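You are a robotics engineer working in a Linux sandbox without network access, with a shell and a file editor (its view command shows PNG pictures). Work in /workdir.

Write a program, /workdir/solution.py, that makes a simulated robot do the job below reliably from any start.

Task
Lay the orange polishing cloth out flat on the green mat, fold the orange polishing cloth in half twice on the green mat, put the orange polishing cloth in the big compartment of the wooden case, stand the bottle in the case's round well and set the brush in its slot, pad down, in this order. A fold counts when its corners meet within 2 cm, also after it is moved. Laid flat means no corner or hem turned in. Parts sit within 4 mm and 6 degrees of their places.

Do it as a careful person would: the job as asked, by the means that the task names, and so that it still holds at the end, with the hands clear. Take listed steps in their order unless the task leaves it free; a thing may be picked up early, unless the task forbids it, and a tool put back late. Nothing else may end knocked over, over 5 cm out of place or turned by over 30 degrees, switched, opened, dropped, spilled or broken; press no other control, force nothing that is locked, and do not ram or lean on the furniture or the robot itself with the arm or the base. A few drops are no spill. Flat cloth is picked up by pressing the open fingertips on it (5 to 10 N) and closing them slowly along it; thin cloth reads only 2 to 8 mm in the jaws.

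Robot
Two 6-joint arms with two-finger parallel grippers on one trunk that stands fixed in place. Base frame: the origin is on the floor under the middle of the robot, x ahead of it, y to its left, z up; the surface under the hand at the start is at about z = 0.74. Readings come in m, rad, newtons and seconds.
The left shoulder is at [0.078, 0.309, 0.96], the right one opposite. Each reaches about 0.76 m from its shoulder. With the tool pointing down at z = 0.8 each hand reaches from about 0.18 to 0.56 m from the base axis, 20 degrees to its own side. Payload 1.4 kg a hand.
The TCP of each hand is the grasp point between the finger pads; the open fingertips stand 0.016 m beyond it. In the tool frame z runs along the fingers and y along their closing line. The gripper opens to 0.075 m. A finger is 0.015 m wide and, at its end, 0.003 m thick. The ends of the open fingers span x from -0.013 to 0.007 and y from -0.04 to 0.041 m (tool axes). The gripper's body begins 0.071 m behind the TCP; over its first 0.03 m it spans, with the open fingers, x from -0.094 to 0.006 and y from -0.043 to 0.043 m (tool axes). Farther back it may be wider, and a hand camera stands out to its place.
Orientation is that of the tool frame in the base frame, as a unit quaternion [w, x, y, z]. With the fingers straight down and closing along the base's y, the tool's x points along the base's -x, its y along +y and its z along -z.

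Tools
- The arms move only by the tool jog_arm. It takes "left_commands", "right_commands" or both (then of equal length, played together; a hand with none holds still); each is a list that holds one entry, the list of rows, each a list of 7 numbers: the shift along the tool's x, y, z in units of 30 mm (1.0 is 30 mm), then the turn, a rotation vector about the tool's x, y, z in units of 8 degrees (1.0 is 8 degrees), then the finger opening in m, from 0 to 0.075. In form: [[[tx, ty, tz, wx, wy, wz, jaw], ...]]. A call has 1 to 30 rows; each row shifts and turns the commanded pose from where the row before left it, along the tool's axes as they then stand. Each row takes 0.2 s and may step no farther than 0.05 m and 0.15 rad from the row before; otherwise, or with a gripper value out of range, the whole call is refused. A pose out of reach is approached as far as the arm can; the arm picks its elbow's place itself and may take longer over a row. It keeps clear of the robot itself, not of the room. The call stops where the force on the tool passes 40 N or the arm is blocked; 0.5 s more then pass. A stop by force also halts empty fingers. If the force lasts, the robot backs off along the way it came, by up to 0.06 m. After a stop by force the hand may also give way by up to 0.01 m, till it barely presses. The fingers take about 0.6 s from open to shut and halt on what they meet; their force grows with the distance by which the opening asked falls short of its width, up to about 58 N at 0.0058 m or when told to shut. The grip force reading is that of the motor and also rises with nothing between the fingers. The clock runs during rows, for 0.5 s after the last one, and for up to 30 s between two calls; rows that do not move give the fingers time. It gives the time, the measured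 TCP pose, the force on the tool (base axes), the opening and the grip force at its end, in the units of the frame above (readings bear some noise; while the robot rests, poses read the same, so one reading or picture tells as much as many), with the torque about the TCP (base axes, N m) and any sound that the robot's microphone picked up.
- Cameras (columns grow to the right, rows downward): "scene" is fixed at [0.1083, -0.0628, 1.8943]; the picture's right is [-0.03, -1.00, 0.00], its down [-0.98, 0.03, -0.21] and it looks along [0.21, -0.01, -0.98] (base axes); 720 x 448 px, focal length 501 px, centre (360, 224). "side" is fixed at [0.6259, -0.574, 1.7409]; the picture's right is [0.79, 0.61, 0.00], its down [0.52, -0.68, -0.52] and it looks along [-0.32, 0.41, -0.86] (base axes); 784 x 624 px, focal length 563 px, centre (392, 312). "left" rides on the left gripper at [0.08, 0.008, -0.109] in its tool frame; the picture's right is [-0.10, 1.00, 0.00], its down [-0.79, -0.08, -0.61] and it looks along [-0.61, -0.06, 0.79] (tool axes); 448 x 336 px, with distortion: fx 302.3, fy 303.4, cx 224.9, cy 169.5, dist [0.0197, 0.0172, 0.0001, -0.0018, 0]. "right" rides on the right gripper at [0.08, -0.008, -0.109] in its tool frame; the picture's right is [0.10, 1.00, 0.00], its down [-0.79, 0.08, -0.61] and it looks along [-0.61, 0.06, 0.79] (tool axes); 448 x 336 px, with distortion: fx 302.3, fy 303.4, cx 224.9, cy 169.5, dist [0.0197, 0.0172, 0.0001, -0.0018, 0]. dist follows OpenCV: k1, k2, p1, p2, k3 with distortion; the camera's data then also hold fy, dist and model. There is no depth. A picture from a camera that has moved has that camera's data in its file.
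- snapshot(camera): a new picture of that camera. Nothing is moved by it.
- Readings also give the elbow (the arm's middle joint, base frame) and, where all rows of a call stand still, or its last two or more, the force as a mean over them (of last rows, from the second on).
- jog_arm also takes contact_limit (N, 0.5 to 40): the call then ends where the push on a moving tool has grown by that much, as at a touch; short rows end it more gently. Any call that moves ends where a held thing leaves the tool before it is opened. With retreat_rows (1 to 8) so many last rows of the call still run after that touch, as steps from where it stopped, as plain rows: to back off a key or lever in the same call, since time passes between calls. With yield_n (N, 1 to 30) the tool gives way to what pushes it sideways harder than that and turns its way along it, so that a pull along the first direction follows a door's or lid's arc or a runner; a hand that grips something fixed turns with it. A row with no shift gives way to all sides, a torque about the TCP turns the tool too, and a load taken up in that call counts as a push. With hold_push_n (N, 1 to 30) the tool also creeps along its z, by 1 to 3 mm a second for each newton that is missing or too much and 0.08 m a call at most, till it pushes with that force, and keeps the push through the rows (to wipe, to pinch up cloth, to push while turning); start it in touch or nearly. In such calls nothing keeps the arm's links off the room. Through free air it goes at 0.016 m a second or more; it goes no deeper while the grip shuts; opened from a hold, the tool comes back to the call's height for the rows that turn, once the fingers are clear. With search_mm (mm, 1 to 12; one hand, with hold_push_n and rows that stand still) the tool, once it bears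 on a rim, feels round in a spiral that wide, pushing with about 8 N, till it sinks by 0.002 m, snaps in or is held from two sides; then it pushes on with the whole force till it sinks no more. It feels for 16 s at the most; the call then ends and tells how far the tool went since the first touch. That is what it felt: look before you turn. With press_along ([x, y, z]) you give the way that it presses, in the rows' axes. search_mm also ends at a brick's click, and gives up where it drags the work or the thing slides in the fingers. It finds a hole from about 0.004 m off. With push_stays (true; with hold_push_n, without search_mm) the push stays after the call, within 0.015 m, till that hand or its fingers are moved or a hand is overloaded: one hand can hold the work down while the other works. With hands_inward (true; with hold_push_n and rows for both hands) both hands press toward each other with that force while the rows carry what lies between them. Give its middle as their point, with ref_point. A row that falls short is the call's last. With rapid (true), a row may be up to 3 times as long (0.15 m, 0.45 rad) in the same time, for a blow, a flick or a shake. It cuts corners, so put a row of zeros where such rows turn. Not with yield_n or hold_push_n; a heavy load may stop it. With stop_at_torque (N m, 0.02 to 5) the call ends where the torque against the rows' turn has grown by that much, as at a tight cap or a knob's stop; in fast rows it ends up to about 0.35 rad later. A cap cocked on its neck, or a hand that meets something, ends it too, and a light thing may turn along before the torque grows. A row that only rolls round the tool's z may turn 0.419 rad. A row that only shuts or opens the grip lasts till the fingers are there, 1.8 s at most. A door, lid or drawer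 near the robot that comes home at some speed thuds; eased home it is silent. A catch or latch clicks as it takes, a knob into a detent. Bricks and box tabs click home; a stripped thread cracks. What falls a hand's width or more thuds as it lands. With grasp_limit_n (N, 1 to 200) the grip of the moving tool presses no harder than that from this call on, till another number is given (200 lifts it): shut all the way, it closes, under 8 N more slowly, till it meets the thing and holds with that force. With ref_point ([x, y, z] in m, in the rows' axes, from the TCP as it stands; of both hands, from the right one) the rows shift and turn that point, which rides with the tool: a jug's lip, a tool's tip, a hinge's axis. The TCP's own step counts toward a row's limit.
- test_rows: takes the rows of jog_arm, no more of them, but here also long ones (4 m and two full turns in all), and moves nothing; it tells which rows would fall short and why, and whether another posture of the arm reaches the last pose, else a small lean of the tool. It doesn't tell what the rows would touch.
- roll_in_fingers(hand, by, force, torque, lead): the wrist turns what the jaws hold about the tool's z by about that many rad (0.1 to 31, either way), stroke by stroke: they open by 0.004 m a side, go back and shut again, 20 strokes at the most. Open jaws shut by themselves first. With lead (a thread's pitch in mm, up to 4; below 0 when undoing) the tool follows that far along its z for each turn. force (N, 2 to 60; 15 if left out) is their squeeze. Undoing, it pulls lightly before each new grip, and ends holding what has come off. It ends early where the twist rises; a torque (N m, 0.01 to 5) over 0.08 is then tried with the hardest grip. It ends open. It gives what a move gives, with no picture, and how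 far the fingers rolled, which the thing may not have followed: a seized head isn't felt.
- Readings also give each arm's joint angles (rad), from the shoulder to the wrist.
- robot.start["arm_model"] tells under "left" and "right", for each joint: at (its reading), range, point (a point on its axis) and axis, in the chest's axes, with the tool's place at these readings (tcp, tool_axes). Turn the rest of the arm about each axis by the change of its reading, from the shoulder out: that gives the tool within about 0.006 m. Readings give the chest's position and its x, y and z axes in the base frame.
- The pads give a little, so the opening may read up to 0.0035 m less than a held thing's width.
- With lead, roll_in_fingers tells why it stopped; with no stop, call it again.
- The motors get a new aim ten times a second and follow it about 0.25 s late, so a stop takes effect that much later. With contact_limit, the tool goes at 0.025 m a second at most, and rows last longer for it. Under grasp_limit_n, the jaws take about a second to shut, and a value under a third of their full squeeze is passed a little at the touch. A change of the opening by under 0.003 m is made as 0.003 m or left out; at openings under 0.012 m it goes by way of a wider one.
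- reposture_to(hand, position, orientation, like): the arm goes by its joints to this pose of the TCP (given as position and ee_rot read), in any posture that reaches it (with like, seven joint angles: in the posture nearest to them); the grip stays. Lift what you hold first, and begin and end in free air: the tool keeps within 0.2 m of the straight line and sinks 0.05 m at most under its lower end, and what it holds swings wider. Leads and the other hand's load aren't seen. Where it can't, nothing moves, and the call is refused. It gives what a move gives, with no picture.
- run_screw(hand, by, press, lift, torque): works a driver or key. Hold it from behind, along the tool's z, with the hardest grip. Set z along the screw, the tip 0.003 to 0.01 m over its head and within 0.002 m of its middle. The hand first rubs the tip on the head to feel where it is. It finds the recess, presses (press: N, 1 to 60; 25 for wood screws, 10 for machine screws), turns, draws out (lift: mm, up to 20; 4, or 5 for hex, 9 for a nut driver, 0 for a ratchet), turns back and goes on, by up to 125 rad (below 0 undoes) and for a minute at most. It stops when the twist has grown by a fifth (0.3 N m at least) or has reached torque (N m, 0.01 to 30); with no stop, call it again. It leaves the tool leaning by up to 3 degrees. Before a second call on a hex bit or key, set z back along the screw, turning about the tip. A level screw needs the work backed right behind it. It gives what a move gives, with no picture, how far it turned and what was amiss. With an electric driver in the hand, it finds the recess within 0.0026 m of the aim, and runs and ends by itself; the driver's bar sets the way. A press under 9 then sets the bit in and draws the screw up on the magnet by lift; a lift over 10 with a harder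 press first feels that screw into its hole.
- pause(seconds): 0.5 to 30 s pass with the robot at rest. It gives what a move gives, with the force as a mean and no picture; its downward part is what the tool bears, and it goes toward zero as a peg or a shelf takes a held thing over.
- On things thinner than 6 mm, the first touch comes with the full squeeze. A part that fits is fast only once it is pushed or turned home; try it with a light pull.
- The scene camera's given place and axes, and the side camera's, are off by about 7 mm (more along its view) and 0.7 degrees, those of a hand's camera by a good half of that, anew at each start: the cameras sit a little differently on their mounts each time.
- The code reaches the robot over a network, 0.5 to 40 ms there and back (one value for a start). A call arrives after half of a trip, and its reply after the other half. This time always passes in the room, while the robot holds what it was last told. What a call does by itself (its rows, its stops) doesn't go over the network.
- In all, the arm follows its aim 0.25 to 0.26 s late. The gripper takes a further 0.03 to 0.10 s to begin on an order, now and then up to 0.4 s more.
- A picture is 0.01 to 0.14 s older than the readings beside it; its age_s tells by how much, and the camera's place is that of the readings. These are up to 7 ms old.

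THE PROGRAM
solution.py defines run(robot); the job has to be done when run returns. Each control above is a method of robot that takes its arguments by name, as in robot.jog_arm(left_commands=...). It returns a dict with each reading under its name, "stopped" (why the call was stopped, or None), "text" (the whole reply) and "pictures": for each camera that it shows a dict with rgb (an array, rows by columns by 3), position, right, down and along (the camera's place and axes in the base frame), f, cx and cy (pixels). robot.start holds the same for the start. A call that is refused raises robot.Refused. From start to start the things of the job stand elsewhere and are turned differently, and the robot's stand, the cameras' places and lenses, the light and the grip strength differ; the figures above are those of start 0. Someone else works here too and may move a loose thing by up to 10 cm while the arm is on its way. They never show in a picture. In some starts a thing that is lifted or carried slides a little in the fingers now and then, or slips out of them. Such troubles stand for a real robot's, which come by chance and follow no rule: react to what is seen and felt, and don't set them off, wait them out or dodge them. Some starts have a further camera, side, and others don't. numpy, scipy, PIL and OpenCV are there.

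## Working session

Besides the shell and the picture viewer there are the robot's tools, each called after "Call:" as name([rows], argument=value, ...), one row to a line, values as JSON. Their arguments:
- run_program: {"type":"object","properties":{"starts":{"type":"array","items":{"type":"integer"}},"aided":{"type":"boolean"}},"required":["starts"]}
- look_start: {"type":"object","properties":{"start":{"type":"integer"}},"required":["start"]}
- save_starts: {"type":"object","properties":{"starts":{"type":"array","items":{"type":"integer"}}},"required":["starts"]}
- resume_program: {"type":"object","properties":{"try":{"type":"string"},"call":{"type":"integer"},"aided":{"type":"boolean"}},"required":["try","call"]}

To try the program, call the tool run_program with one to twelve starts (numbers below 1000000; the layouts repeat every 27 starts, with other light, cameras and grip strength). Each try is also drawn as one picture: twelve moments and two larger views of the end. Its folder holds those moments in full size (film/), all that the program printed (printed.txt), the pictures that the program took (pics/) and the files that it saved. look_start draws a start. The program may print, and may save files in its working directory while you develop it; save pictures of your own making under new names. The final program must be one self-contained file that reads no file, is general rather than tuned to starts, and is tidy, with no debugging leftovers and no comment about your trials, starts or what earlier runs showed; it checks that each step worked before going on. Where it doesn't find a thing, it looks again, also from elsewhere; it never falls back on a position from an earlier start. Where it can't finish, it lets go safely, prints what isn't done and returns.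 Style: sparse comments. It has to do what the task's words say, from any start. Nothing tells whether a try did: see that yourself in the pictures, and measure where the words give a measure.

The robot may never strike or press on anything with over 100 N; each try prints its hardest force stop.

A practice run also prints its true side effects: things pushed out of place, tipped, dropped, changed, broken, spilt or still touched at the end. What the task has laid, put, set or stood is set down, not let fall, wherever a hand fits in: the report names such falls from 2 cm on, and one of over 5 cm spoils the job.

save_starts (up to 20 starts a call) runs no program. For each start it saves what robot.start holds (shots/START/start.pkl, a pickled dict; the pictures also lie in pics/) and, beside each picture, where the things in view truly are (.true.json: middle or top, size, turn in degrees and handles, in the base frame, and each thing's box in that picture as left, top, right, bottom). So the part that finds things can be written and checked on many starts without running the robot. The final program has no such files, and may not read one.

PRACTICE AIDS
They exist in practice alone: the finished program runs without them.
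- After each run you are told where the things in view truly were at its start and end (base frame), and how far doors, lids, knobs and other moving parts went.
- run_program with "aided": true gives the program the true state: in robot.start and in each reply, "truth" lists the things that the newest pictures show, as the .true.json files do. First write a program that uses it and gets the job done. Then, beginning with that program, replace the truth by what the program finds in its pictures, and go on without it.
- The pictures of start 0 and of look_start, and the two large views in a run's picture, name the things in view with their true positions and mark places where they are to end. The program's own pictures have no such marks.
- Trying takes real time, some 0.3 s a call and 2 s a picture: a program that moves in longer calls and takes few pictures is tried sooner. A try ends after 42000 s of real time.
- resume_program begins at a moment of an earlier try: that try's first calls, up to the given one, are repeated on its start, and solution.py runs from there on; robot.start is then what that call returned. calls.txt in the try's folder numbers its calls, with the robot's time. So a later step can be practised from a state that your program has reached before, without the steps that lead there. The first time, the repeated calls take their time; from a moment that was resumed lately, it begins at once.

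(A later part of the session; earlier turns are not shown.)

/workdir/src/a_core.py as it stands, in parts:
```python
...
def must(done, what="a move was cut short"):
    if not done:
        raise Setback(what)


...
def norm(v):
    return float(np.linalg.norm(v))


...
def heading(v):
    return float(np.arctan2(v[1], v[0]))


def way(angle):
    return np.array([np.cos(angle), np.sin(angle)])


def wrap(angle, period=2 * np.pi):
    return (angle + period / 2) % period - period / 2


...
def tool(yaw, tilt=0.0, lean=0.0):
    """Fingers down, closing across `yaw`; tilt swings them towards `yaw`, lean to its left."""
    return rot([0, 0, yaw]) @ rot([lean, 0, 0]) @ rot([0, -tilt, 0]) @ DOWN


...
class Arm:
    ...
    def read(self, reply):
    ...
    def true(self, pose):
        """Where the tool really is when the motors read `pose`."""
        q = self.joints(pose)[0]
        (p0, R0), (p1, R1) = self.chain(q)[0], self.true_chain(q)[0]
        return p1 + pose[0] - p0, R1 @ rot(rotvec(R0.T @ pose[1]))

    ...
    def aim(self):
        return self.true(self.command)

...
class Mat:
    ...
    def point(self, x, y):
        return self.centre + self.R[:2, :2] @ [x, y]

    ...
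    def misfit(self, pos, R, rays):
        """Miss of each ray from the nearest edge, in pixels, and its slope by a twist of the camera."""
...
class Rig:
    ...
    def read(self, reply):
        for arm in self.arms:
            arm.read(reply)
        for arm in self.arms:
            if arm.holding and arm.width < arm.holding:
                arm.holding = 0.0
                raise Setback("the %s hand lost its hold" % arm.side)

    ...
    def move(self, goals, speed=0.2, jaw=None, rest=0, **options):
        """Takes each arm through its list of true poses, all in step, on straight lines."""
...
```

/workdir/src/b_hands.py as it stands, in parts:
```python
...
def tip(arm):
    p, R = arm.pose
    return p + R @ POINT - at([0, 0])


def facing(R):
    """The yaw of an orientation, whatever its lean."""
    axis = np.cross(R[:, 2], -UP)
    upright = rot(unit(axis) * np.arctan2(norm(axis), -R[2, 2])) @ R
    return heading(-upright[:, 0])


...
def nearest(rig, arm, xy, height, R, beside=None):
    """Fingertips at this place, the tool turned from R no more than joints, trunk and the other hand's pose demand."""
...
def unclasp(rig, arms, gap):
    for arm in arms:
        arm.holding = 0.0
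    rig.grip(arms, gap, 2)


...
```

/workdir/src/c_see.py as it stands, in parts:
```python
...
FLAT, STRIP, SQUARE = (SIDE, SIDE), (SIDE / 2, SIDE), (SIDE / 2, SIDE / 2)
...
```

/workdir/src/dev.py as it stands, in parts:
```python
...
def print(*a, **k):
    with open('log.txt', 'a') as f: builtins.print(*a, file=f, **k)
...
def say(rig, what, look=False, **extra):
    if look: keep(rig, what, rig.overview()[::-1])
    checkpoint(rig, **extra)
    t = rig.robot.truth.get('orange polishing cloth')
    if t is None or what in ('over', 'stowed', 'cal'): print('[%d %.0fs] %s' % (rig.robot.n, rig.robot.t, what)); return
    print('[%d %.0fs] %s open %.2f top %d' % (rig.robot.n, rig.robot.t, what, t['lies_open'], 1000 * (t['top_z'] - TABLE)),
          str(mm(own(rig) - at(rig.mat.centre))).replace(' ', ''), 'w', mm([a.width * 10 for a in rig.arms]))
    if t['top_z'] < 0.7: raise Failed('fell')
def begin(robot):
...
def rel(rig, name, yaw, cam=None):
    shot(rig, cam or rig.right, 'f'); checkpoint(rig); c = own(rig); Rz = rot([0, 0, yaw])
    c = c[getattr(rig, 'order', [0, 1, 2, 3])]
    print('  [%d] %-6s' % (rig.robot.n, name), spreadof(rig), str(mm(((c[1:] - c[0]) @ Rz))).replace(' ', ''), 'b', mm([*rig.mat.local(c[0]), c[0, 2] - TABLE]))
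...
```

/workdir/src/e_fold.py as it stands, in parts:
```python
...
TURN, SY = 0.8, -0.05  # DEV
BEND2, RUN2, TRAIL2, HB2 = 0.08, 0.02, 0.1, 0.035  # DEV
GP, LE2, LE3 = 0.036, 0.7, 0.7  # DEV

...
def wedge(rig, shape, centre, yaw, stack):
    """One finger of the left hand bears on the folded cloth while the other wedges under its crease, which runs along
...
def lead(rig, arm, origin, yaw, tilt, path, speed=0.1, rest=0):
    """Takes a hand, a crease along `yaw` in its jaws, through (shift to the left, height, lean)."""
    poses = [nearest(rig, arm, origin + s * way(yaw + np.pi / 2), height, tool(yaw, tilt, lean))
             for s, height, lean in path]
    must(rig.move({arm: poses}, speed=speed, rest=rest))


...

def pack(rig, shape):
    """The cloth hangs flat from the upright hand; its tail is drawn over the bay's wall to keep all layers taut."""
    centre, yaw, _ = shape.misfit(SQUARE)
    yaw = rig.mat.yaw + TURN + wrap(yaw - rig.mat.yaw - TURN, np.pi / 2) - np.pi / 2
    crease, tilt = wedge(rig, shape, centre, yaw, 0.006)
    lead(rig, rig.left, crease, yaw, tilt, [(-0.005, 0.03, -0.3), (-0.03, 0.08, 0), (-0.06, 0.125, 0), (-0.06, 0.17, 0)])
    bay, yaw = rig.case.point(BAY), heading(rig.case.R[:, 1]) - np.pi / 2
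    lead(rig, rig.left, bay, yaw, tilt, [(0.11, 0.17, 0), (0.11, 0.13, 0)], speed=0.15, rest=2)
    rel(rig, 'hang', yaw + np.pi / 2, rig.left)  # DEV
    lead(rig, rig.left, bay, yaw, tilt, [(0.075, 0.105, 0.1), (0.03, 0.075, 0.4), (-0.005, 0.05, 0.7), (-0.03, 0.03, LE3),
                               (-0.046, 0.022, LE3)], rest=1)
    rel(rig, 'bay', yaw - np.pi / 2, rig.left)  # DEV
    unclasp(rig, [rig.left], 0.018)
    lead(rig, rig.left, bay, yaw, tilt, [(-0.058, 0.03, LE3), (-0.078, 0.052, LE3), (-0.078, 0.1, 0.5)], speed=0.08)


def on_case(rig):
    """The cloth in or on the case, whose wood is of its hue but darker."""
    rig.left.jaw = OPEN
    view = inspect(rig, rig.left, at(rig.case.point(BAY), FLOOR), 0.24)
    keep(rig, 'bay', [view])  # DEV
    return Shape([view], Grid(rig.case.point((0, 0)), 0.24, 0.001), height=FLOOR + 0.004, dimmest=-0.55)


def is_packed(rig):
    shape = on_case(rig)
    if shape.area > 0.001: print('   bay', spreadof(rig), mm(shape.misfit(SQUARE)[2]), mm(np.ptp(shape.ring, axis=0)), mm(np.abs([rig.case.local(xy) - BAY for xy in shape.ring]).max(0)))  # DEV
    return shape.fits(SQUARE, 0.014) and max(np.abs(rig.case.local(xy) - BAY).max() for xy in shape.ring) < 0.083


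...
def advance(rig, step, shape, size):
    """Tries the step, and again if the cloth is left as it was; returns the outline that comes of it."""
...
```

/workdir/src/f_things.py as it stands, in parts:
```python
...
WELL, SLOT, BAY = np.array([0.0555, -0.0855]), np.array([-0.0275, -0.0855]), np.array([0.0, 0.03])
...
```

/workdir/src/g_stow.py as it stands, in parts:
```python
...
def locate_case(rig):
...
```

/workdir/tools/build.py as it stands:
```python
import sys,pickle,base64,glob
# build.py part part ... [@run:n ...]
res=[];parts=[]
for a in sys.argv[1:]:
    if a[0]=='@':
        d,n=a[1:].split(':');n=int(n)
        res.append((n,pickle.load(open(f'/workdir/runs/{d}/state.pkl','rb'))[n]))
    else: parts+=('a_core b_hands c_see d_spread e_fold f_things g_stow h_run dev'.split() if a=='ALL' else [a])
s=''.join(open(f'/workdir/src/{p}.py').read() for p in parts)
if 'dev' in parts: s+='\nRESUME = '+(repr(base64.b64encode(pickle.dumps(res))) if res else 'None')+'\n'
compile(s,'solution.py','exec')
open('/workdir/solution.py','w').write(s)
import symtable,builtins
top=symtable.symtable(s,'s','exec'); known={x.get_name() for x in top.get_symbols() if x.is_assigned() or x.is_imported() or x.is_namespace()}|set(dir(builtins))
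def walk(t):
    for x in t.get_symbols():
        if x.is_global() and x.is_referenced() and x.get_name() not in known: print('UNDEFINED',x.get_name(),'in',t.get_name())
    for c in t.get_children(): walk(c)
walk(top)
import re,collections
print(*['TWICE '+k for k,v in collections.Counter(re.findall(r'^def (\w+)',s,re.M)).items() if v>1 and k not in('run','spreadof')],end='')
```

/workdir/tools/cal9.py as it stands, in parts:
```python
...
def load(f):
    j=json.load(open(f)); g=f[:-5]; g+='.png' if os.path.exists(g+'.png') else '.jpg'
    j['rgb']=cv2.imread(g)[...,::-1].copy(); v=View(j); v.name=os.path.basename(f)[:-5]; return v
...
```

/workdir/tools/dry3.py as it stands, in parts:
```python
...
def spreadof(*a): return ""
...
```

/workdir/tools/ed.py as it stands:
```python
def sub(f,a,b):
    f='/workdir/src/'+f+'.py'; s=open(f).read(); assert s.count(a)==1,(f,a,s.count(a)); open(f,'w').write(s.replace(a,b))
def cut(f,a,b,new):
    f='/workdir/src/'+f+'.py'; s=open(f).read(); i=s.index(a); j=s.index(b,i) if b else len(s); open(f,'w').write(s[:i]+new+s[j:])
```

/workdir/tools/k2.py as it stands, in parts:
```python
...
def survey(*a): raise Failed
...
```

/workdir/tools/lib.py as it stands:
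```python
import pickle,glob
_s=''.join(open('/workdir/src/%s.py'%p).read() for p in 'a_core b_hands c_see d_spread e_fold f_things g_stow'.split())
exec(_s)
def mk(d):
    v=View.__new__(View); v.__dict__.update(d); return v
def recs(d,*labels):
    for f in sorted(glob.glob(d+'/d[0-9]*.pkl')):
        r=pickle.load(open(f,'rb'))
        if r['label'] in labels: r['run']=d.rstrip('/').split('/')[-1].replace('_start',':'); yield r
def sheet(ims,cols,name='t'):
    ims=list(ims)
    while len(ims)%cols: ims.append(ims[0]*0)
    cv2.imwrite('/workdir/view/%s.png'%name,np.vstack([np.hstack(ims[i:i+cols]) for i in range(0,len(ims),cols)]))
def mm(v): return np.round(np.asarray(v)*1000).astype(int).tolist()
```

View /workdir/view/t.png

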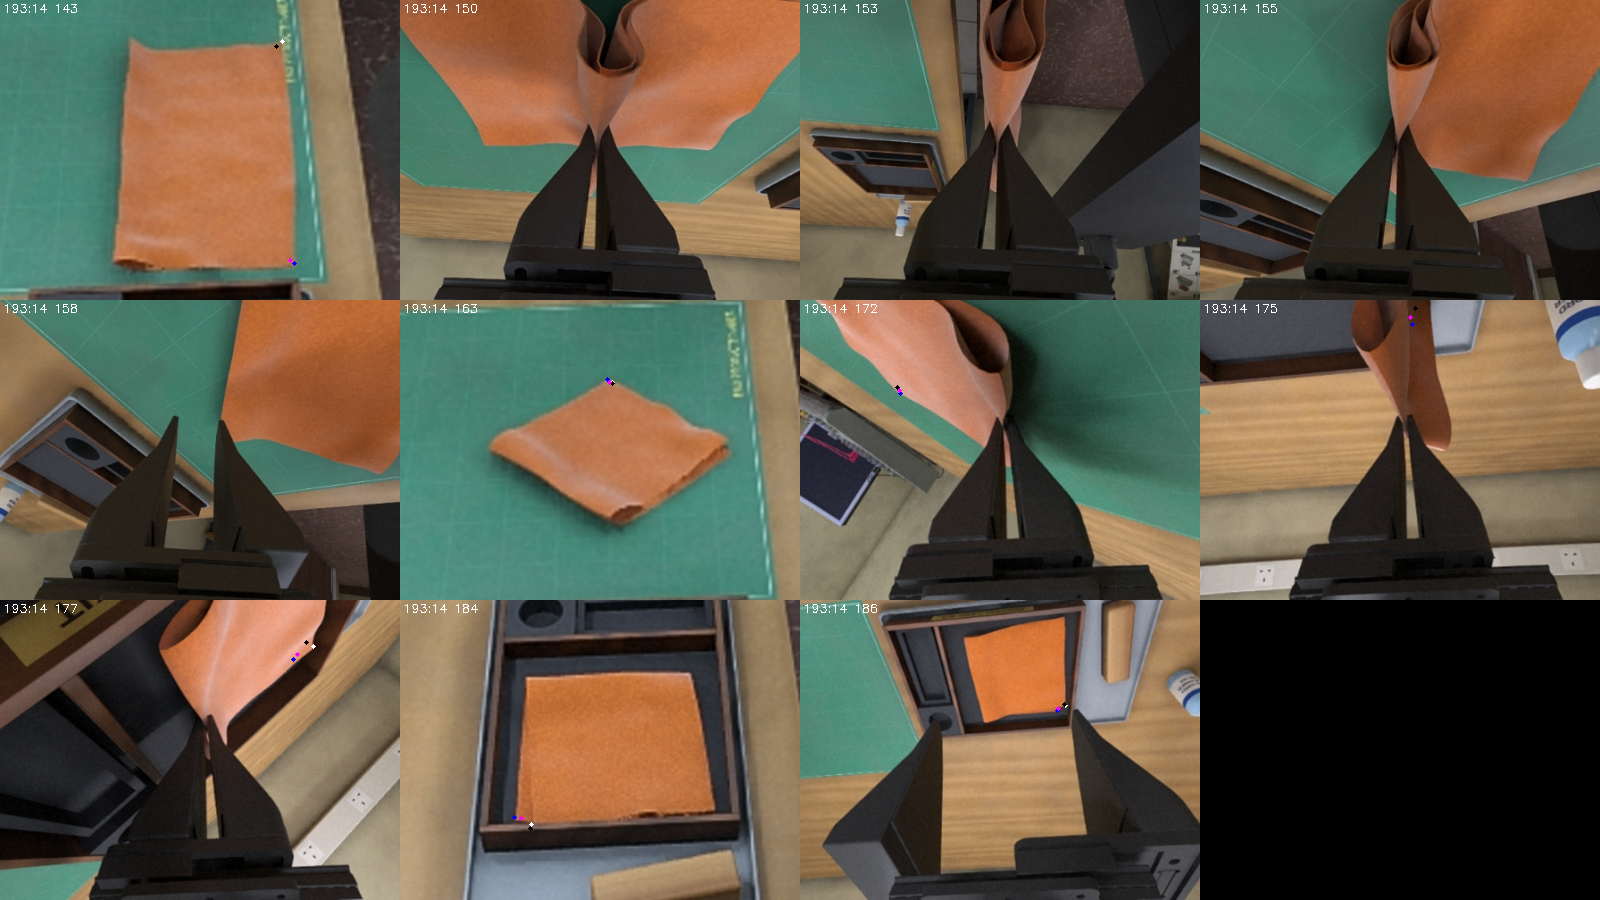

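```bash
cd /workdir && cat src/f_things.py; ls shots | tr '\n' ' '; python3 - <<'E'
import json,glob,numpy as np
for s in range(27):
    T={}
    for f in glob.glob('/workdir/shots/%d/pics/*.true.json'%s):
        d=json.load(open(f)); 
        for t in (d if isinstance(d,list) else d.get('things',d.get('truth',[]))): T[t['name']]=t
    if 'cleaner bottle' in T and 'wooden case' in T:
        c=np.array(T['wooden case']['centre'][:2]); print(s,np.round((np.array(T['cleaner bottle']['centre'][:2])-c)*1000).astype(int),np.round((np.array(T['record brush']['centre'][:2])-c)*1000).astype(int) if 'record brush' in T else '',end='; ')
E
```

```text
# ---------------------------------------------------------------- seeing the case, the bottle and the brush

TRAY, FLOOR, FRAME, RIM = 0.005, 0.010, 0.0205, 0.031
WELL, SLOT, BAY = np.array([0.0555, -0.0855]), np.array([-0.0275, -0.0855]), np.array([0.0, 0.03])
TRAY_CENTRE, TRAY_HALF = np.array([0.0, 0.042]), np.array([0.0975, 0.1675])


def circle(radius, z, centre=(0, 0), count=24):
    a = np.linspace(0, 2 * np.pi, count + 1)
    return np.c_[centre[0] + radius * np.cos(a), centre[1] + radius * np.sin(a), np.full(len(a), z)]


def frame(half, z, centre=(0, 0)):
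    signs = np.array([(1, 1), (-1, 1), (-1, -1), (1, -1), (1, 1)])
    return np.c_[signs * half + centre, np.full(5, z)]


def segments(line):
    return np.stack([line[:-1], line[1:]], 1)


def turned_to(edges, eye, side):
    """The edges of a level ring whose inner (1) or outer (-1) side faces the eye."""
    return edges[side * cross(edges[:, 1] - edges[:, 0], eye - edges[:, 0]) > 0]


def silhouette(points, eye):
    hull = ConvexHull(points)
    front = hull.equations @ np.r_[eye, 1] > 0
    face, corner = np.nonzero(front[:, None] & ~front[hull.neighbors])
    return points[np.stack([hull.simplices[face, corner - 1], hull.simplices[face, corner - 2]], 1)]


class Thing:
    """A rigid thing of known shape, whose pose is found by laying its edges on those in pictures."""
    spacing = 0.003

    def __init__(self, p, R=np.eye(3)):
        self.p, self.R = np.array(p, float), R
        self.score = self.faintest = self.cover = self.sunk = 0.0

    def point(self, xy):
        return (self.p + self.R[:, :2] @ xy)[:2]

    def local(self, xy):
        return (np.asarray(xy)[:2] - self.p[:2]) @ self.R[:2, :2]

    def contrast(self, step):
        return np.linalg.norm(step, axis=2)

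    def probes(self, view, pixels):
        eye = (view.pos - self.p) @ self.R
        ends = self.edges(eye)
        run = np.r_[0, np.cumsum(np.linalg.norm(ends[:, 1] - ends[:, 0], axis=1))]
        marks = np.arange(self.spacing / 2, run[-1], self.spacing)
        i = np.searchsorted(run, marks) - 1
        along = unit(ends[i, 1] - ends[i, 0])
        P = ends[i, 0] + along * (marks - run[i])[:, None]
        across = unit(np.cross(along, P - eye)) * np.linalg.norm(P - eye, axis=1, keepdims=True) * pixels / view.K[0, 0]
        weight = np.linalg.norm(np.cross(along, unit(P - eye)), axis=1) * (P[:, 2] >= self.sunk)
        return np.vstack([P + across, P - across]), weight / weight.sum()

    def fit(self, view, shift, turn=0.0, rise=0.0, tilt=0.0):
        """Searches round the present pose, drawing ever closer round the best of many trials."""
        random = np.random.default_rng(0)
        doubt, moved = np.array([shift, shift, rise, tilt, tilt, turn]), np.zeros(6)
        spread = np.diag(doubt)
        for pixels in (2.0,) * 4 + (1.4,) * 3 + (1.0,) * 4:
            trials = np.vstack([np.zeros(6), random.normal(size=(400, 6)) @ spread])
            p, R = self.p + trials[:, :3], Rotation.from_rotvec(trials[:, 3:]).as_matrix() @ self.R
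            probes, weight = self.probes(view, pixels)
            seen = view.sample(view.tones(pixels), p[:, None] + probes @ R.transpose(0, 2, 1), np.nan)
            step = self.contrast(seen[:, :len(weight)] - seen[:, len(weight):])
            step = step / (step + 0.25)
            self.cover = np.isfinite(step[0]) @ weight
            cost = 0.004 * (self.cover + 0.01) * (((moved + trials) / (doubt + 1e-9)) ** 2).sum(1)
            best = np.argsort(cost - np.nan_to_num(step, nan=0.3) @ weight)[:16]
            self.p, self.R, moved = p[best[0]], R[best[0]], moved + trials[best[0]]
            spread = np.linalg.qr(np.vstack([(trials[best] - trials[best[0]]) / 5, 0.3 * spread]))[1]
        shown = np.isfinite(step[best[0]]) & (weight > 0)
        self.score = self.faintest = 0.0
        if weight[shown].sum() > 0.05:
            self.score = np.average(step[best[0], shown], weights=weight[shown])
            self.faintest = np.percentile(np.nan_to_num(step[best[0], weight > 0], nan=0.3), 15)
        return self

    def colour(self, view, points):
        """The median colour, as against the table's, at these points."""
        return np.median(view.sample(chroma(view.rgb) - view.wood, (self.p + points @ self.R.T)[None])[0], 0)


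class Case(Thing):
    spacing = 0.004

    def contrast(self, step):
        return np.maximum(step @ [-0.6, -0.3, -0.7], 0)

    def edges(self, eye):
        bay, floor = (segments(frame((0.083, 0.083), z, BAY)) for z in (RIM, FLOOR))
        top, foot = (segments(frame((0.091, 0.121), z)) for z in (RIM, TRAY))
        small = frame((0.083, 0.0275), RIM, (0, WELL[1])), frame((0.049, 0.016), FRAME, SLOT), circle(0.0177, RIM, WELL)
        return np.vstack([bay, turned_to(floor, eye, 1), turned_to(top, eye, 1), turned_to(foot, eye, -1),
                          *map(segments, small)])


class Bottle(Thing):
    name, handle, gap, mouth = "bottle", 0.058, OPEN, RIM
    toe, lean, play = np.array([-0.017, 0, 0]), np.array([0, -0.2, 0]), np.array([0.0032, 0, 0])
    body = np.vstack([circle(r, z) for r, z in ((0.0145, 0), (0.01675, 0.002), (0.01675, 0.0667), (0.0095, 0.0775))])
    cap = np.vstack([circle(0.01025, 0.0775), circle(0.01025, 0.0985)])
    bulk = np.vstack([body, cap])

    def edges(self, eye):
        rings = np.vstack([segments(circle(0.017, z)) for z in (0.0156, 0.0512, 0.059)])
        in_sight = (rings[:, 0, :2] * (eye - rings[:, 0])[:, :2]).sum(1) > 0
        return np.vstack([silhouette(self.body, eye), silhouette(self.cap, eye), rings[in_sight]])

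    def shows(self, view):
        band = circle(0.017, 0.055)
        band = band[(band[:, :2] * unit((view.pos - self.p) @ self.R)[:2]).sum(1).argsort()[-7:]]
        print('      band', self.colour(view, band), '%.2f %.2f' % (self.score, self.faintest))  # DEV
        return self.score > 0.47 and self.colour(view, band)[1] < -0.7


class Brush(Thing):
    name, handle, gap, mouth = "brush", 0.029, 0.05, FRAME
    toe, lean, play = np.array([-0.048, -0.015, 0]), np.array([0.2, -0.2, 0]), np.array([0.006, 0.0035, 0])
    bulk = np.vstack([frame(half, z) for half, z in (
        ((0.048, 0.015), 0), ((0.0465, 0.015), 0.026), ((0.0465, 0.0124), 0.029), ((0.044, 0.01), 0.0302))])

    def edges(self, eye):
        return np.vstack([silhouette(self.bulk, eye), turned_to(segments(frame((0.0475, 0.0143), 0.006)), eye, -1)])

    def shows(self, view):
        red, yellow, light = self.colour(view, np.linspace((-0.04, 0, 0.03), (0.04, 0, 0.03), 9))
        print('      back %.2f %.2f %.2f  %.2f %.2f' % (red, yellow, light, self.score, self.faintest))  # DEV
        return self.score > 0.5 and self.faintest > 0.25 and abs(red - 0.3 * yellow) < 0.12 and yellow > -0.2


def patches(grid, mask, size, rim, count):
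    """The likeliest places and yaws of a rectangle that is filled by the mask and stands apart from the rest of it."""
    kernel = Grid((0, 0), int((norm(size) / 2 + rim) / grid.step + 1) * grid.step, grid.step)
    yaws, scores = np.arange(-np.pi / 2, np.pi / 2, np.pi / 36), []
    for yaw in yaws:
        over = (np.abs(kernel.xy @ rot([0, 0, yaw])[:2, :2]) - np.array(size) / 2).max(-1)
        inner, outer = over < 0, (over > 0) & (over < rim)
        scores.append(cv2.filter2D(mask.astype(np.float32), -1, inner / inner.sum() - outer / outer.sum()))
    best = np.max(scores, 0)
    peaks = np.argwhere((best == ndi.maximum_filter(best, 9)) & (best > 0))
    peaks = sorted(map(tuple, peaks), key=lambda c: -best[c])[:count]
    return [(grid.xy[c], yaws[np.argmax([s[c] for s in scores])], best[c]) for c in peaks]


def plan_view(rig, view, height):
    grid = Grid(rig.mat.point(0, 0.25), 0.52, 0.004)
    return grid, np.moveaxis(view.sample(chroma(view.rgb) - view.wood, grid.points(height), np.nan), -1, 0)


def support(rig, xy):
    """The height at which a thing stands at this place."""
    local = rig.case.local(xy)
    if norm(local - WELL) < 0.006 or (np.abs(local - SLOT) < 0.006).all() or (np.abs(local - BAY) < 0.075).all():
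        return FLOOR
    return TRAY if (np.abs(local - TRAY_CENTRE) < TRAY_HALF).all() else 0.0


def find_case(rig, views):
    found = []
    for view in views:
        grid, (red, yellow, light) = plan_view(rig, view, FRAME)
        felt = (light < -0.55) & (red > -0.4) | (red > 0.15)
        found += [Case(at(xy), rot([0, 0, yaw + flip])).fit(view, 0.005, 0.03) for flip in (0, np.pi)
                  for xy, yaw, fill in patches(grid, felt, (0.182, 0.242), 0.016, 2) if fill > 0.35]
    return max((c for c in found if c.cover > 0.7 and c.score > 0.36), key=lambda c: c.score, default=None)


def find_brush(rig, view):
    grid, (red, yellow, light) = plan_view(rig, view, 0.03)
    even = ndi.morphological_gradient(np.nan_to_num(light), 2) < 0.15
    wood = (np.abs(red - 0.3 * yellow) < 0.1) & (yellow > -0.15) & (light > -0.6)
    return [Brush(at(xy, support(rig, xy)), rot([0, 0, yaw])).fit(view, 0.004, 0.06)
            for xy, yaw, fill in patches(grid, wood * (0.6 + 0.4 * even), (0.094, 0.028), 0.012, 6) if fill > 0.1]


def find_bottle(rig, view):
    grid, (red, yellow, light) = plan_view(rig, view, 0.062)
    blue = np.nan_to_num(np.clip(np.minimum(-red, -yellow) / 0.15 - 1.5, 0, 1.5) * (light > -0.8))
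    return [Bottle(at(xy, support(rig, xy))).fit(view, 0.007)
            for xy, _, fill in patches(grid, blue, (0.025, 0.025), 0.012, 4) if fill > 0.15]
0 1 10 11 12 13 14 15 16 17 18 19 2 20 21 22 23 24 25 26 27 28 29 3 30 31 32 33 34 35 36 37 38 39 4 5 6 7 8 9 0 [ 65 267] [-36 164]; 1 [ 69 253] [-36 164]; 2 [ 55 229] [-36 164]; 3 [ 91 252] [-36 164]; 4 [ 65 280] [-36 164]; 5 [ 60 278] [-36 164]; 6 [ 64 269] [-36 164]; 7 [ 43 270] [-36 164]; 8 [ 68 275] [-36 164]; 9 [  1 278] [-36 164]; 10 [ 60 164] [-36 164]; 11 [  9 270] [-36 164]; 12 [ 37 265] [-36 164]; 13 [ 97 247] [-36 164]; 14 [ 38 275] [-36 164]; 15 [ 90 277] [-36 164]; 16 [ 64 271] [-36 164]; 17 [-14 281] [-36 164]; 18 [ 65 271] [-36 164]; 19 [  1 255] [-36 164]; 20 [ 83 253] [-36 164]; 21 [ 50 250] [-36 164]; 22 [ 50 260] [-36 164]; 23 [ 40 258] [-36 164]; 24 [ 63 244] [-36 164]; 25 [-13 260] [-36 164]; 26 [ 60 164] [-36 164]; 
```

```bash
cd /workdir && grep -n -A28 "^def locate_case" src/g_stow.py; python3 - <<'E'
exec(open('tools/ed.py').read())
cut('e_fold','def pack(','def on_case(','''def tow(rig, arm, tilt, path, speed=0.1):
    """Draws the cloth by the crease in the jaws through (x, y, height, lean); the hand turns as the cloth trails."""
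    last, course, poses = np.r_[tip(arm), path[0][3]], facing(arm.aim[1]) + arm.sign * np.pi / 2, []
    for stop in path:
        for *xy, height, lean in np.linspace(last, stop, int(norm(stop[:3] - last[:3]) / 0.018) + 2)[1:]:
            course = heading(xy - last[:2] + TRAIL3 * way(course))
            poses.append(nearest(rig, arm, xy, height, tool(course - arm.sign * np.pi / 2, tilt, -arm.sign * lean)))
            last = np.r_[xy, height, lean]
    must(rig.move({arm: poses}, speed=speed))


def pack(rig, shape):
    """The left hand tows the cloth over the case's rim into the bay; hanging free, its layers would fan out."""
    arm, case = rig.left, rig.case
    centre, yaw, _ = shape.misfit(SQUARE)
    yaw = rig.mat.yaw + TURN + wrap(yaw - rig.mat.yaw - TURN, np.pi / 2) - np.pi / 2
    crease, tilt = wedge(rig, shape, centre, yaw, 0.006)

    def stops(*path):
        return [np.r_[case.point(BAY + [0, s]), height, lean] for s, height, lean in path]

    tow(rig, arm, tilt, [np.r_[crease + 0.02 * way(yaw + np.pi / 2), 0.03, 0.6], *stops((-0.185, 0.048, 0.6))])
    rel(rig, 'tow', yaw + np.pi / 2, arm)  # DEV
    yaw = heading(case.R[:, 1]) - np.pi / 2
    tow(rig, arm, tilt, stops((-0.05, 0.048, 0.6)))
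    rel(rig, 'tow', yaw + np.pi / 2, arm)  # DEV
    tow(rig, arm, tilt, stops((0.0, 0.034, LE3), (0.036, 0.022, LE3)))
    rel(rig, 'bay', yaw + np.pi / 2, arm)  # DEV
    unclasp(rig, [arm], 0.018)
    lead(rig, arm, case.point(BAY), yaw, tilt, [(0.055, 0.028, -LE3), (0.068, 0.052, -LE3), (0.06, 0.1, -0.2)], speed=0.08)


''')
sub('e_fold','GP, LE2, LE3 = 0.036, 0.7, 0.7  # DEV','GP, LE2, LE3, TRAIL3 = 0.036, 0.7, 0.5, 0.08  # DEV')
E
cat > src/exp86.py <<'E'
def main(robot):
    global LIMIT
    LIMIT = 3000
    rig = begin(robot)
    shape = survey(rig); say(rig, 'square')
    locate_case(rig)
    advance(rig, pack, shape, SQUARE)
    say(rig, 'PACKED %s %s' % (is_packed(rig), spreadof(rig)))
E
python3 tools/build.py ALL exp86 @193_start14:163
```

```text
27:def locate_case(rig):
28-    for views in vantages(rig):
29-        rig.case = find_case(rig, views)
30-        if rig.case:
31-            rig.obstacles = [(rig.case.point(TRAY_CENTRE), np.abs(rig.case.R[:2, :2]) @ TRAY_HALF, 0.035)]
32-            return views
33-    raise Failed("the case is not to be seen")
34-
35-
36-def locate(rig, kind):
37-    """The thing as the hand's camera shows it from close by."""
38-    find = find_bottle if kind is Bottle else find_brush
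39-    for views in chain([locate_case(rig)], vantages(rig)):
40-        found = sorted((t for view in views for t in find(rig, view)), key=lambda t: -t.score - t.faintest)
41-        for thing in found[:2]:
42-            tell(rig, 'coarse', thing)  # DEV
43-            view = inspect(rig, rig.left, thing.p + thing.R[:, 2] * 0.03)
44-            thing.fit(view, 0.006, 0.06)
45-            tell(rig, 'close', thing, view)  # DEV
46-            if thing.shows(view) or thing.fit(view, 0.005, 0.1, 0.005, 0.12).shows(view):
47-                return thing
48-    raise Failed("the %s is not to be seen" % kind.name)
49-
50-
51-def settle(rig, arm, pose, within, **options):
52-    """Goes to the pose and makes up for what the soft joints leave."""
53-    if not rig.move({arm: pose}, rest=1, **options):
54-        return False
55-    for _ in range(4):
```

Call:
resume_program(try="193_start14", call=163, aided=true)

```text
start 14: the program ran to its end; ended at 302 s after 29 calls; force stops 0; side effects: none; picture: runs/194_start14/film.png
truly, at the start (base frame, m): orange polishing cloth middle [0.465, -0.309, 0.757], its own corners [[0.476, -0.193, 0.741], [0.47, -0.289, 0.741], [0.515, -0.383, 0.744], [0.474, -0.254, 0.773]], 24% lying open; green mat top [0.525, -0.055, 0.74], turned -90.0 degrees; big compartment of the wooden case top [0.485, 0.298, 0.75], turned -90.0 degrees; cleaner bottle middle [0.523, 0.543, 0.789], turned -73.0 degrees; record brush middle [0.449, 0.432, 0.76], turned -81.0 degrees; cleaning job tray middle [0.485, 0.31, 0.747], turned -90.0 degrees; wooden case middle [0.485, 0.268, 0.758], turned -90.0 degrees
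truly, at the end (base frame, m): orange polishing cloth middle [0.491, 0.282, 0.753], its own corners [[0.556, 0.228, 0.753], [0.553, 0.225, 0.751], [0.553, 0.226, 0.752], [0.554, 0.228, 0.752]], 26% lying open; green mat top [0.525, -0.055, 0.74], turned -90.0 degrees; big compartment of the wooden case top [0.485, 0.298, 0.75], turned -90.0 degrees; cleaner bottle middle [0.523, 0.543, 0.789], turned -73.0 degrees; record brush middle [0.449, 0.432, 0.76], turned -81.0 degrees; wooden case middle [0.485, 0.268, 0.758], turned -90.0 degrees; cleaning job tray middle [0.485, 0.31, 0.747], turned -90.0 degrees; channel one fader middle [0.484, -0.698, 0.789], slid to 0.0 (shut 0.0, open 0.07); channel two fader middle [0.481, -0.728, 0.789], slid to 0.008 (shut 0.0, open 0.07); channel three fader middle [0.466, -0.755, 0.789], slid to 0.004 (shut 0.0, open 0.07); channel four fader middle [0.451, -0.781, 0.789], slid to 0.0 (shut 0.0, open 0.07)
truly, parts that move: channel one fader slides from 0 (shut) to 70 (open) mm: 0 at the start, 0 to 0 on the way, 0 at the end; channel two fader slides from 0 (shut) to 70 (open) mm: 8 at the start, 8 to 8 on the way, 8 at the end; channel three fader slides from 0 (shut) to 70 (open) mm: 4 at the start, 4 to 4 on the way, 4 at the end; channel four fader slides from 0 (shut) to 70 (open) mm: 0 at the start, 0 to 0 on the way, 0 at the end
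```

```bash
cd /workdir; cat runs/194_*/log.txt | cut -c1-200; G=1 python3 tools/fp.py f,survey,bay 4 400 194_start14:168:999
```

```text
[168 269s] square open 0.27 top 16 [[-35,-69,3],[-39,-67,1],[-39,-65,2],[-37,-66,2]] w [252, 244]
  [177] wedged 0.55 w30 7/7 [[-4,5,-2],[-4,6,-1],[-1,4,-1]] b [-32, -68, 3]
  [179] tow    7/7 [[-6,1,-2],[-7,1,-1],[-4,1,-1]] b [33, 80, 3]
  [181] tow    6/6 [[-4,4,-3],[-3,5,-1],[-1,3,-1]] b [30, 198, 34]
  [183] bay    4/5 [[-3,3,-2],[-2,3,-1],[0,2,-1]] b [31, 283, 13]
[190 300s] pack [301, 173, 106] open 0.26 top 25 [[33,283,13],[30,280,11],[30,281,12],[31,283,12]] w [248, 244]
   spread 4/5 extents [142, 34] yaw -0.07
   bay 4/5 8 [138, 134] [72, 81]
[192 302s] PACKED True 4/5 open 0.26 top 25 [[33,283,13],[30,280,11],[30,281,12],[31,283,12]] w [747, 244]
```

View /workdir/view/t.png

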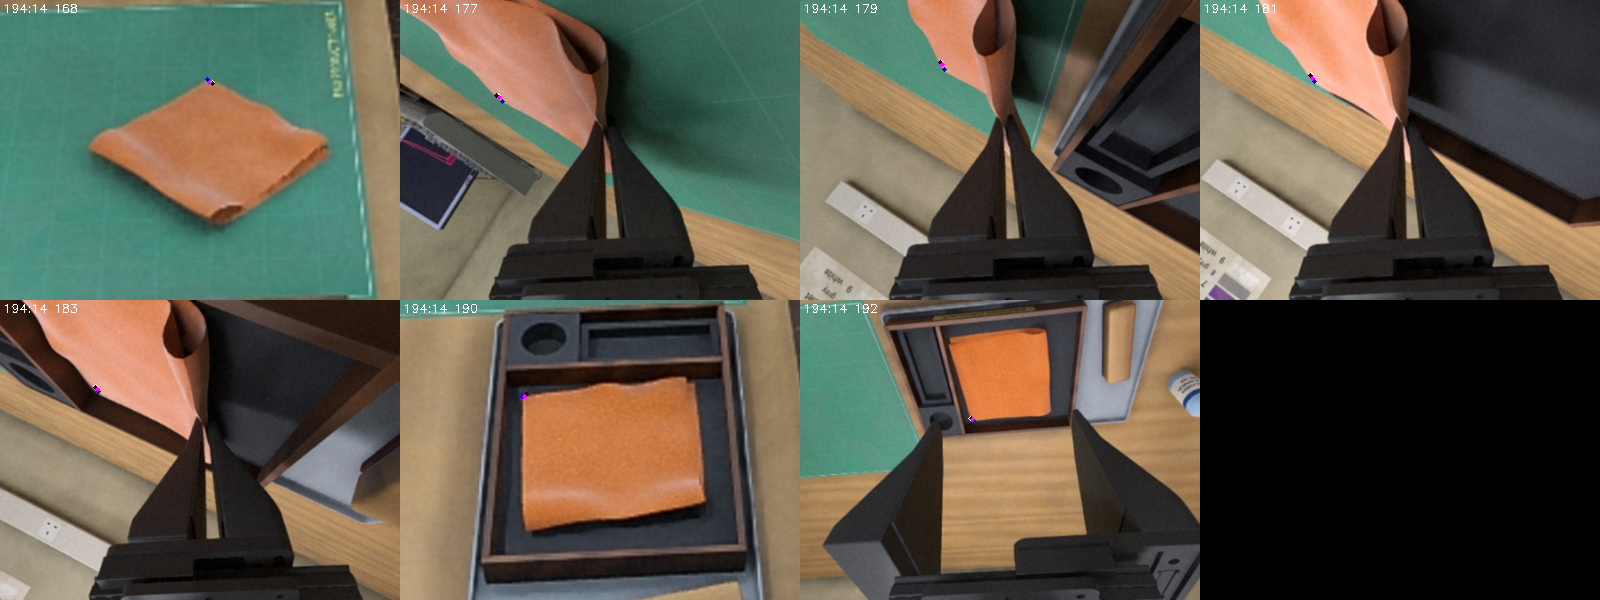

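```bash
cd /workdir && sed -n 1,26p src/g_stow.py; cat tools/dry0.py; cat tools/dry3.py; cat src/full.py
```

```text
# ---------------------------------------------------------------- stowing the bottle and the brush

def inspect(rig, arm, point, height=0.15):
    """A picture from the hand, taken as steeply over the point as the arm can."""
    for tilt in np.arange(-0.1, 1.0, 0.05):
        R = tool(arm.bearing(point), tilt)
        sight, p = R @ unit([-0.42, 0, 1]), point - R @ arm.lens
        pose = p + sight * (TABLE + height - (p + R @ POINT)[2]) / sight[2], R
        if arm.margin(pose) > 0.1 and clear(rig, pose):
            break
    rig.swing({arm: pose})
    return rig.look(arm)


def vantages(rig):
    """Ever new sets of pictures: from the fixed cameras, then from the hand at several places."""
    for spot in (None, None, (0, 0.3), (0, 0.5), (0.15, 0.55), (0.15, 0.3), None):
        if spot is None:
            rig.park()
            yield rig.overview() + [rig.look(rig.left)]
        else:
            yield [inspect(rig, rig.left, at(rig.mat.point(*spot)), 0.22)]


import sys,pickle,numpy as np,re
src=''.join(open(f'/workdir/src/{p}.py').read() for p in 'a_core b_hands c_see d_spread e_fold f_things g_stow'.split())
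exec(src)
import builtins
notes=[]; V=1
def print(*a): notes.append(' '.join(map(str,a)).strip()) if 'offs' not in a[0] else 0
def all3(*a): pass
def shot(*a): pass
def mm(v): return np.round(np.asarray(v)*1000).astype(int).tolist()
last=[]
def keep(*a,**k): pass
def unmoved(*a): return True
def must(ok,what=''):
    if not ok: notes.append('MUST '+what)
start=pickle.load(open('/workdir/shots/0/start.pkl','rb'))
class RB: pass
rb=RB(); rb.start=start
MATS=[(0.475,-0.155),(0.525,-0.155),(0.525,-0.005),(0.475,0.045),(0.475,-0.105),(0.425,-0.055),(0.525,-0.105),(0.475,-0.005),(0.525,-0.055),(0.475,-0.055),(0.425,-0.105),(0.425,-0.005),(0.575,-0.055)]
log=[]; cur=[]; full={}
def say(rig,what,*a,**k):
    if cur:
        c=np.array(cur); full[what]=c; log.append((what,c[:,0].min(),c[:,1].min(),c[:,2].min(),c[:,3].min())); cur.clear()
class Dry(Rig):
    def look(s,c): pass
    def send(s,plan,**o):
        for i in range(max(map(len,plan.values()))):
            for a,st in plan.items():
                a.command,a.jaw=st[min(i,len(st)-1)]; a.reading=a.command; a.width=max(a.jaw,0.002)
            cur.append([*(a.joints(a.command)[1].min() if a in plan else 9 for a in s.arms),apart({a:a.aim for a in s.arms}),min(clearance(s,raised(a.aim,0.006+max(0,-(a.aim[0]+a.aim[1]@POINT)[2]+TABLE))).min()>-0.005 for a in s.arms)])
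        return True
class Sh:
    def __init__(s,c,yaw,size):
        s.c,s.yaw=np.array(c),yaw; last.append(s); h=np.array(size)/2
        t=np.linspace(-1,1,30); s.ring=s.c+np.vstack([np.c_[t*h[0],0*t+k*h[1]] for k in(1,-1)]+[np.c_[0*t+k*h[0],t*h[1]] for k in (1,-1)])@rot([0,0,yaw])[:2,:2].T
    def box(s): return {k:s.c+rot([0,0,s.yaw])[:2,:2]@(np.array(k)*0.125) for k in product((1,-1),repeat=2)},0
    def misfit(s,size): return s.c,s.yaw,0.003
def setup(m):
    rig=Dry(rb); rig.mat=Mat(np.array(m),0.0); rig.case=Case(at(np.array(m)+[-0.04,0.323]))
    rig.obstacles=[(np.array(m)+[-0.04,0.365],np.array([0.0975,0.1675]),0.035)]
    rig.park(); cur.clear(); log.clear(); notes.clear()
    return rig
exec(open('/workdir/tools/dry0.py').read())
def halved(*a): return True
FOUR_LAYERS=0.001
def checkpoint(*a): pass
def spreadof(*a): return ""
def ordered(*a): pass
def rel(rig,n,*a): say(rig,n)
def Shape(*a,**k): return last[-1]
for m in MATS:
    rig=setup(m); rig.edge=-0.185; rig.fixed={}
    c=corner_goal(rig,-0.002,(0,0))
    try: fold(rig,Sh(c,0,FLAT))
    except Setback: say(rig,'OOR'); fold(rig,Sh(c-[0.022,0],0,FLAT))
    release(rig,rig.arms); say(rig,'rel')
    c=rig.mat.point(np.clip(0.44-m[0],-0.052,0),np.clip(-m[1],0.02,END)-0.02)
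    pack(rig,Sh(c,PSI,SQUARE)); say(rig,'pack')
    builtins.print(m,' '.join('%s %.2f/%d%s'%(w.strip()[:5],min(a,b),1000*c,'' if d else '!') for w,a,b,c,d in log),notes)
def main(robot):
    global LIMIT
    LIMIT = 1100
    real_run(Spy(robot))
```

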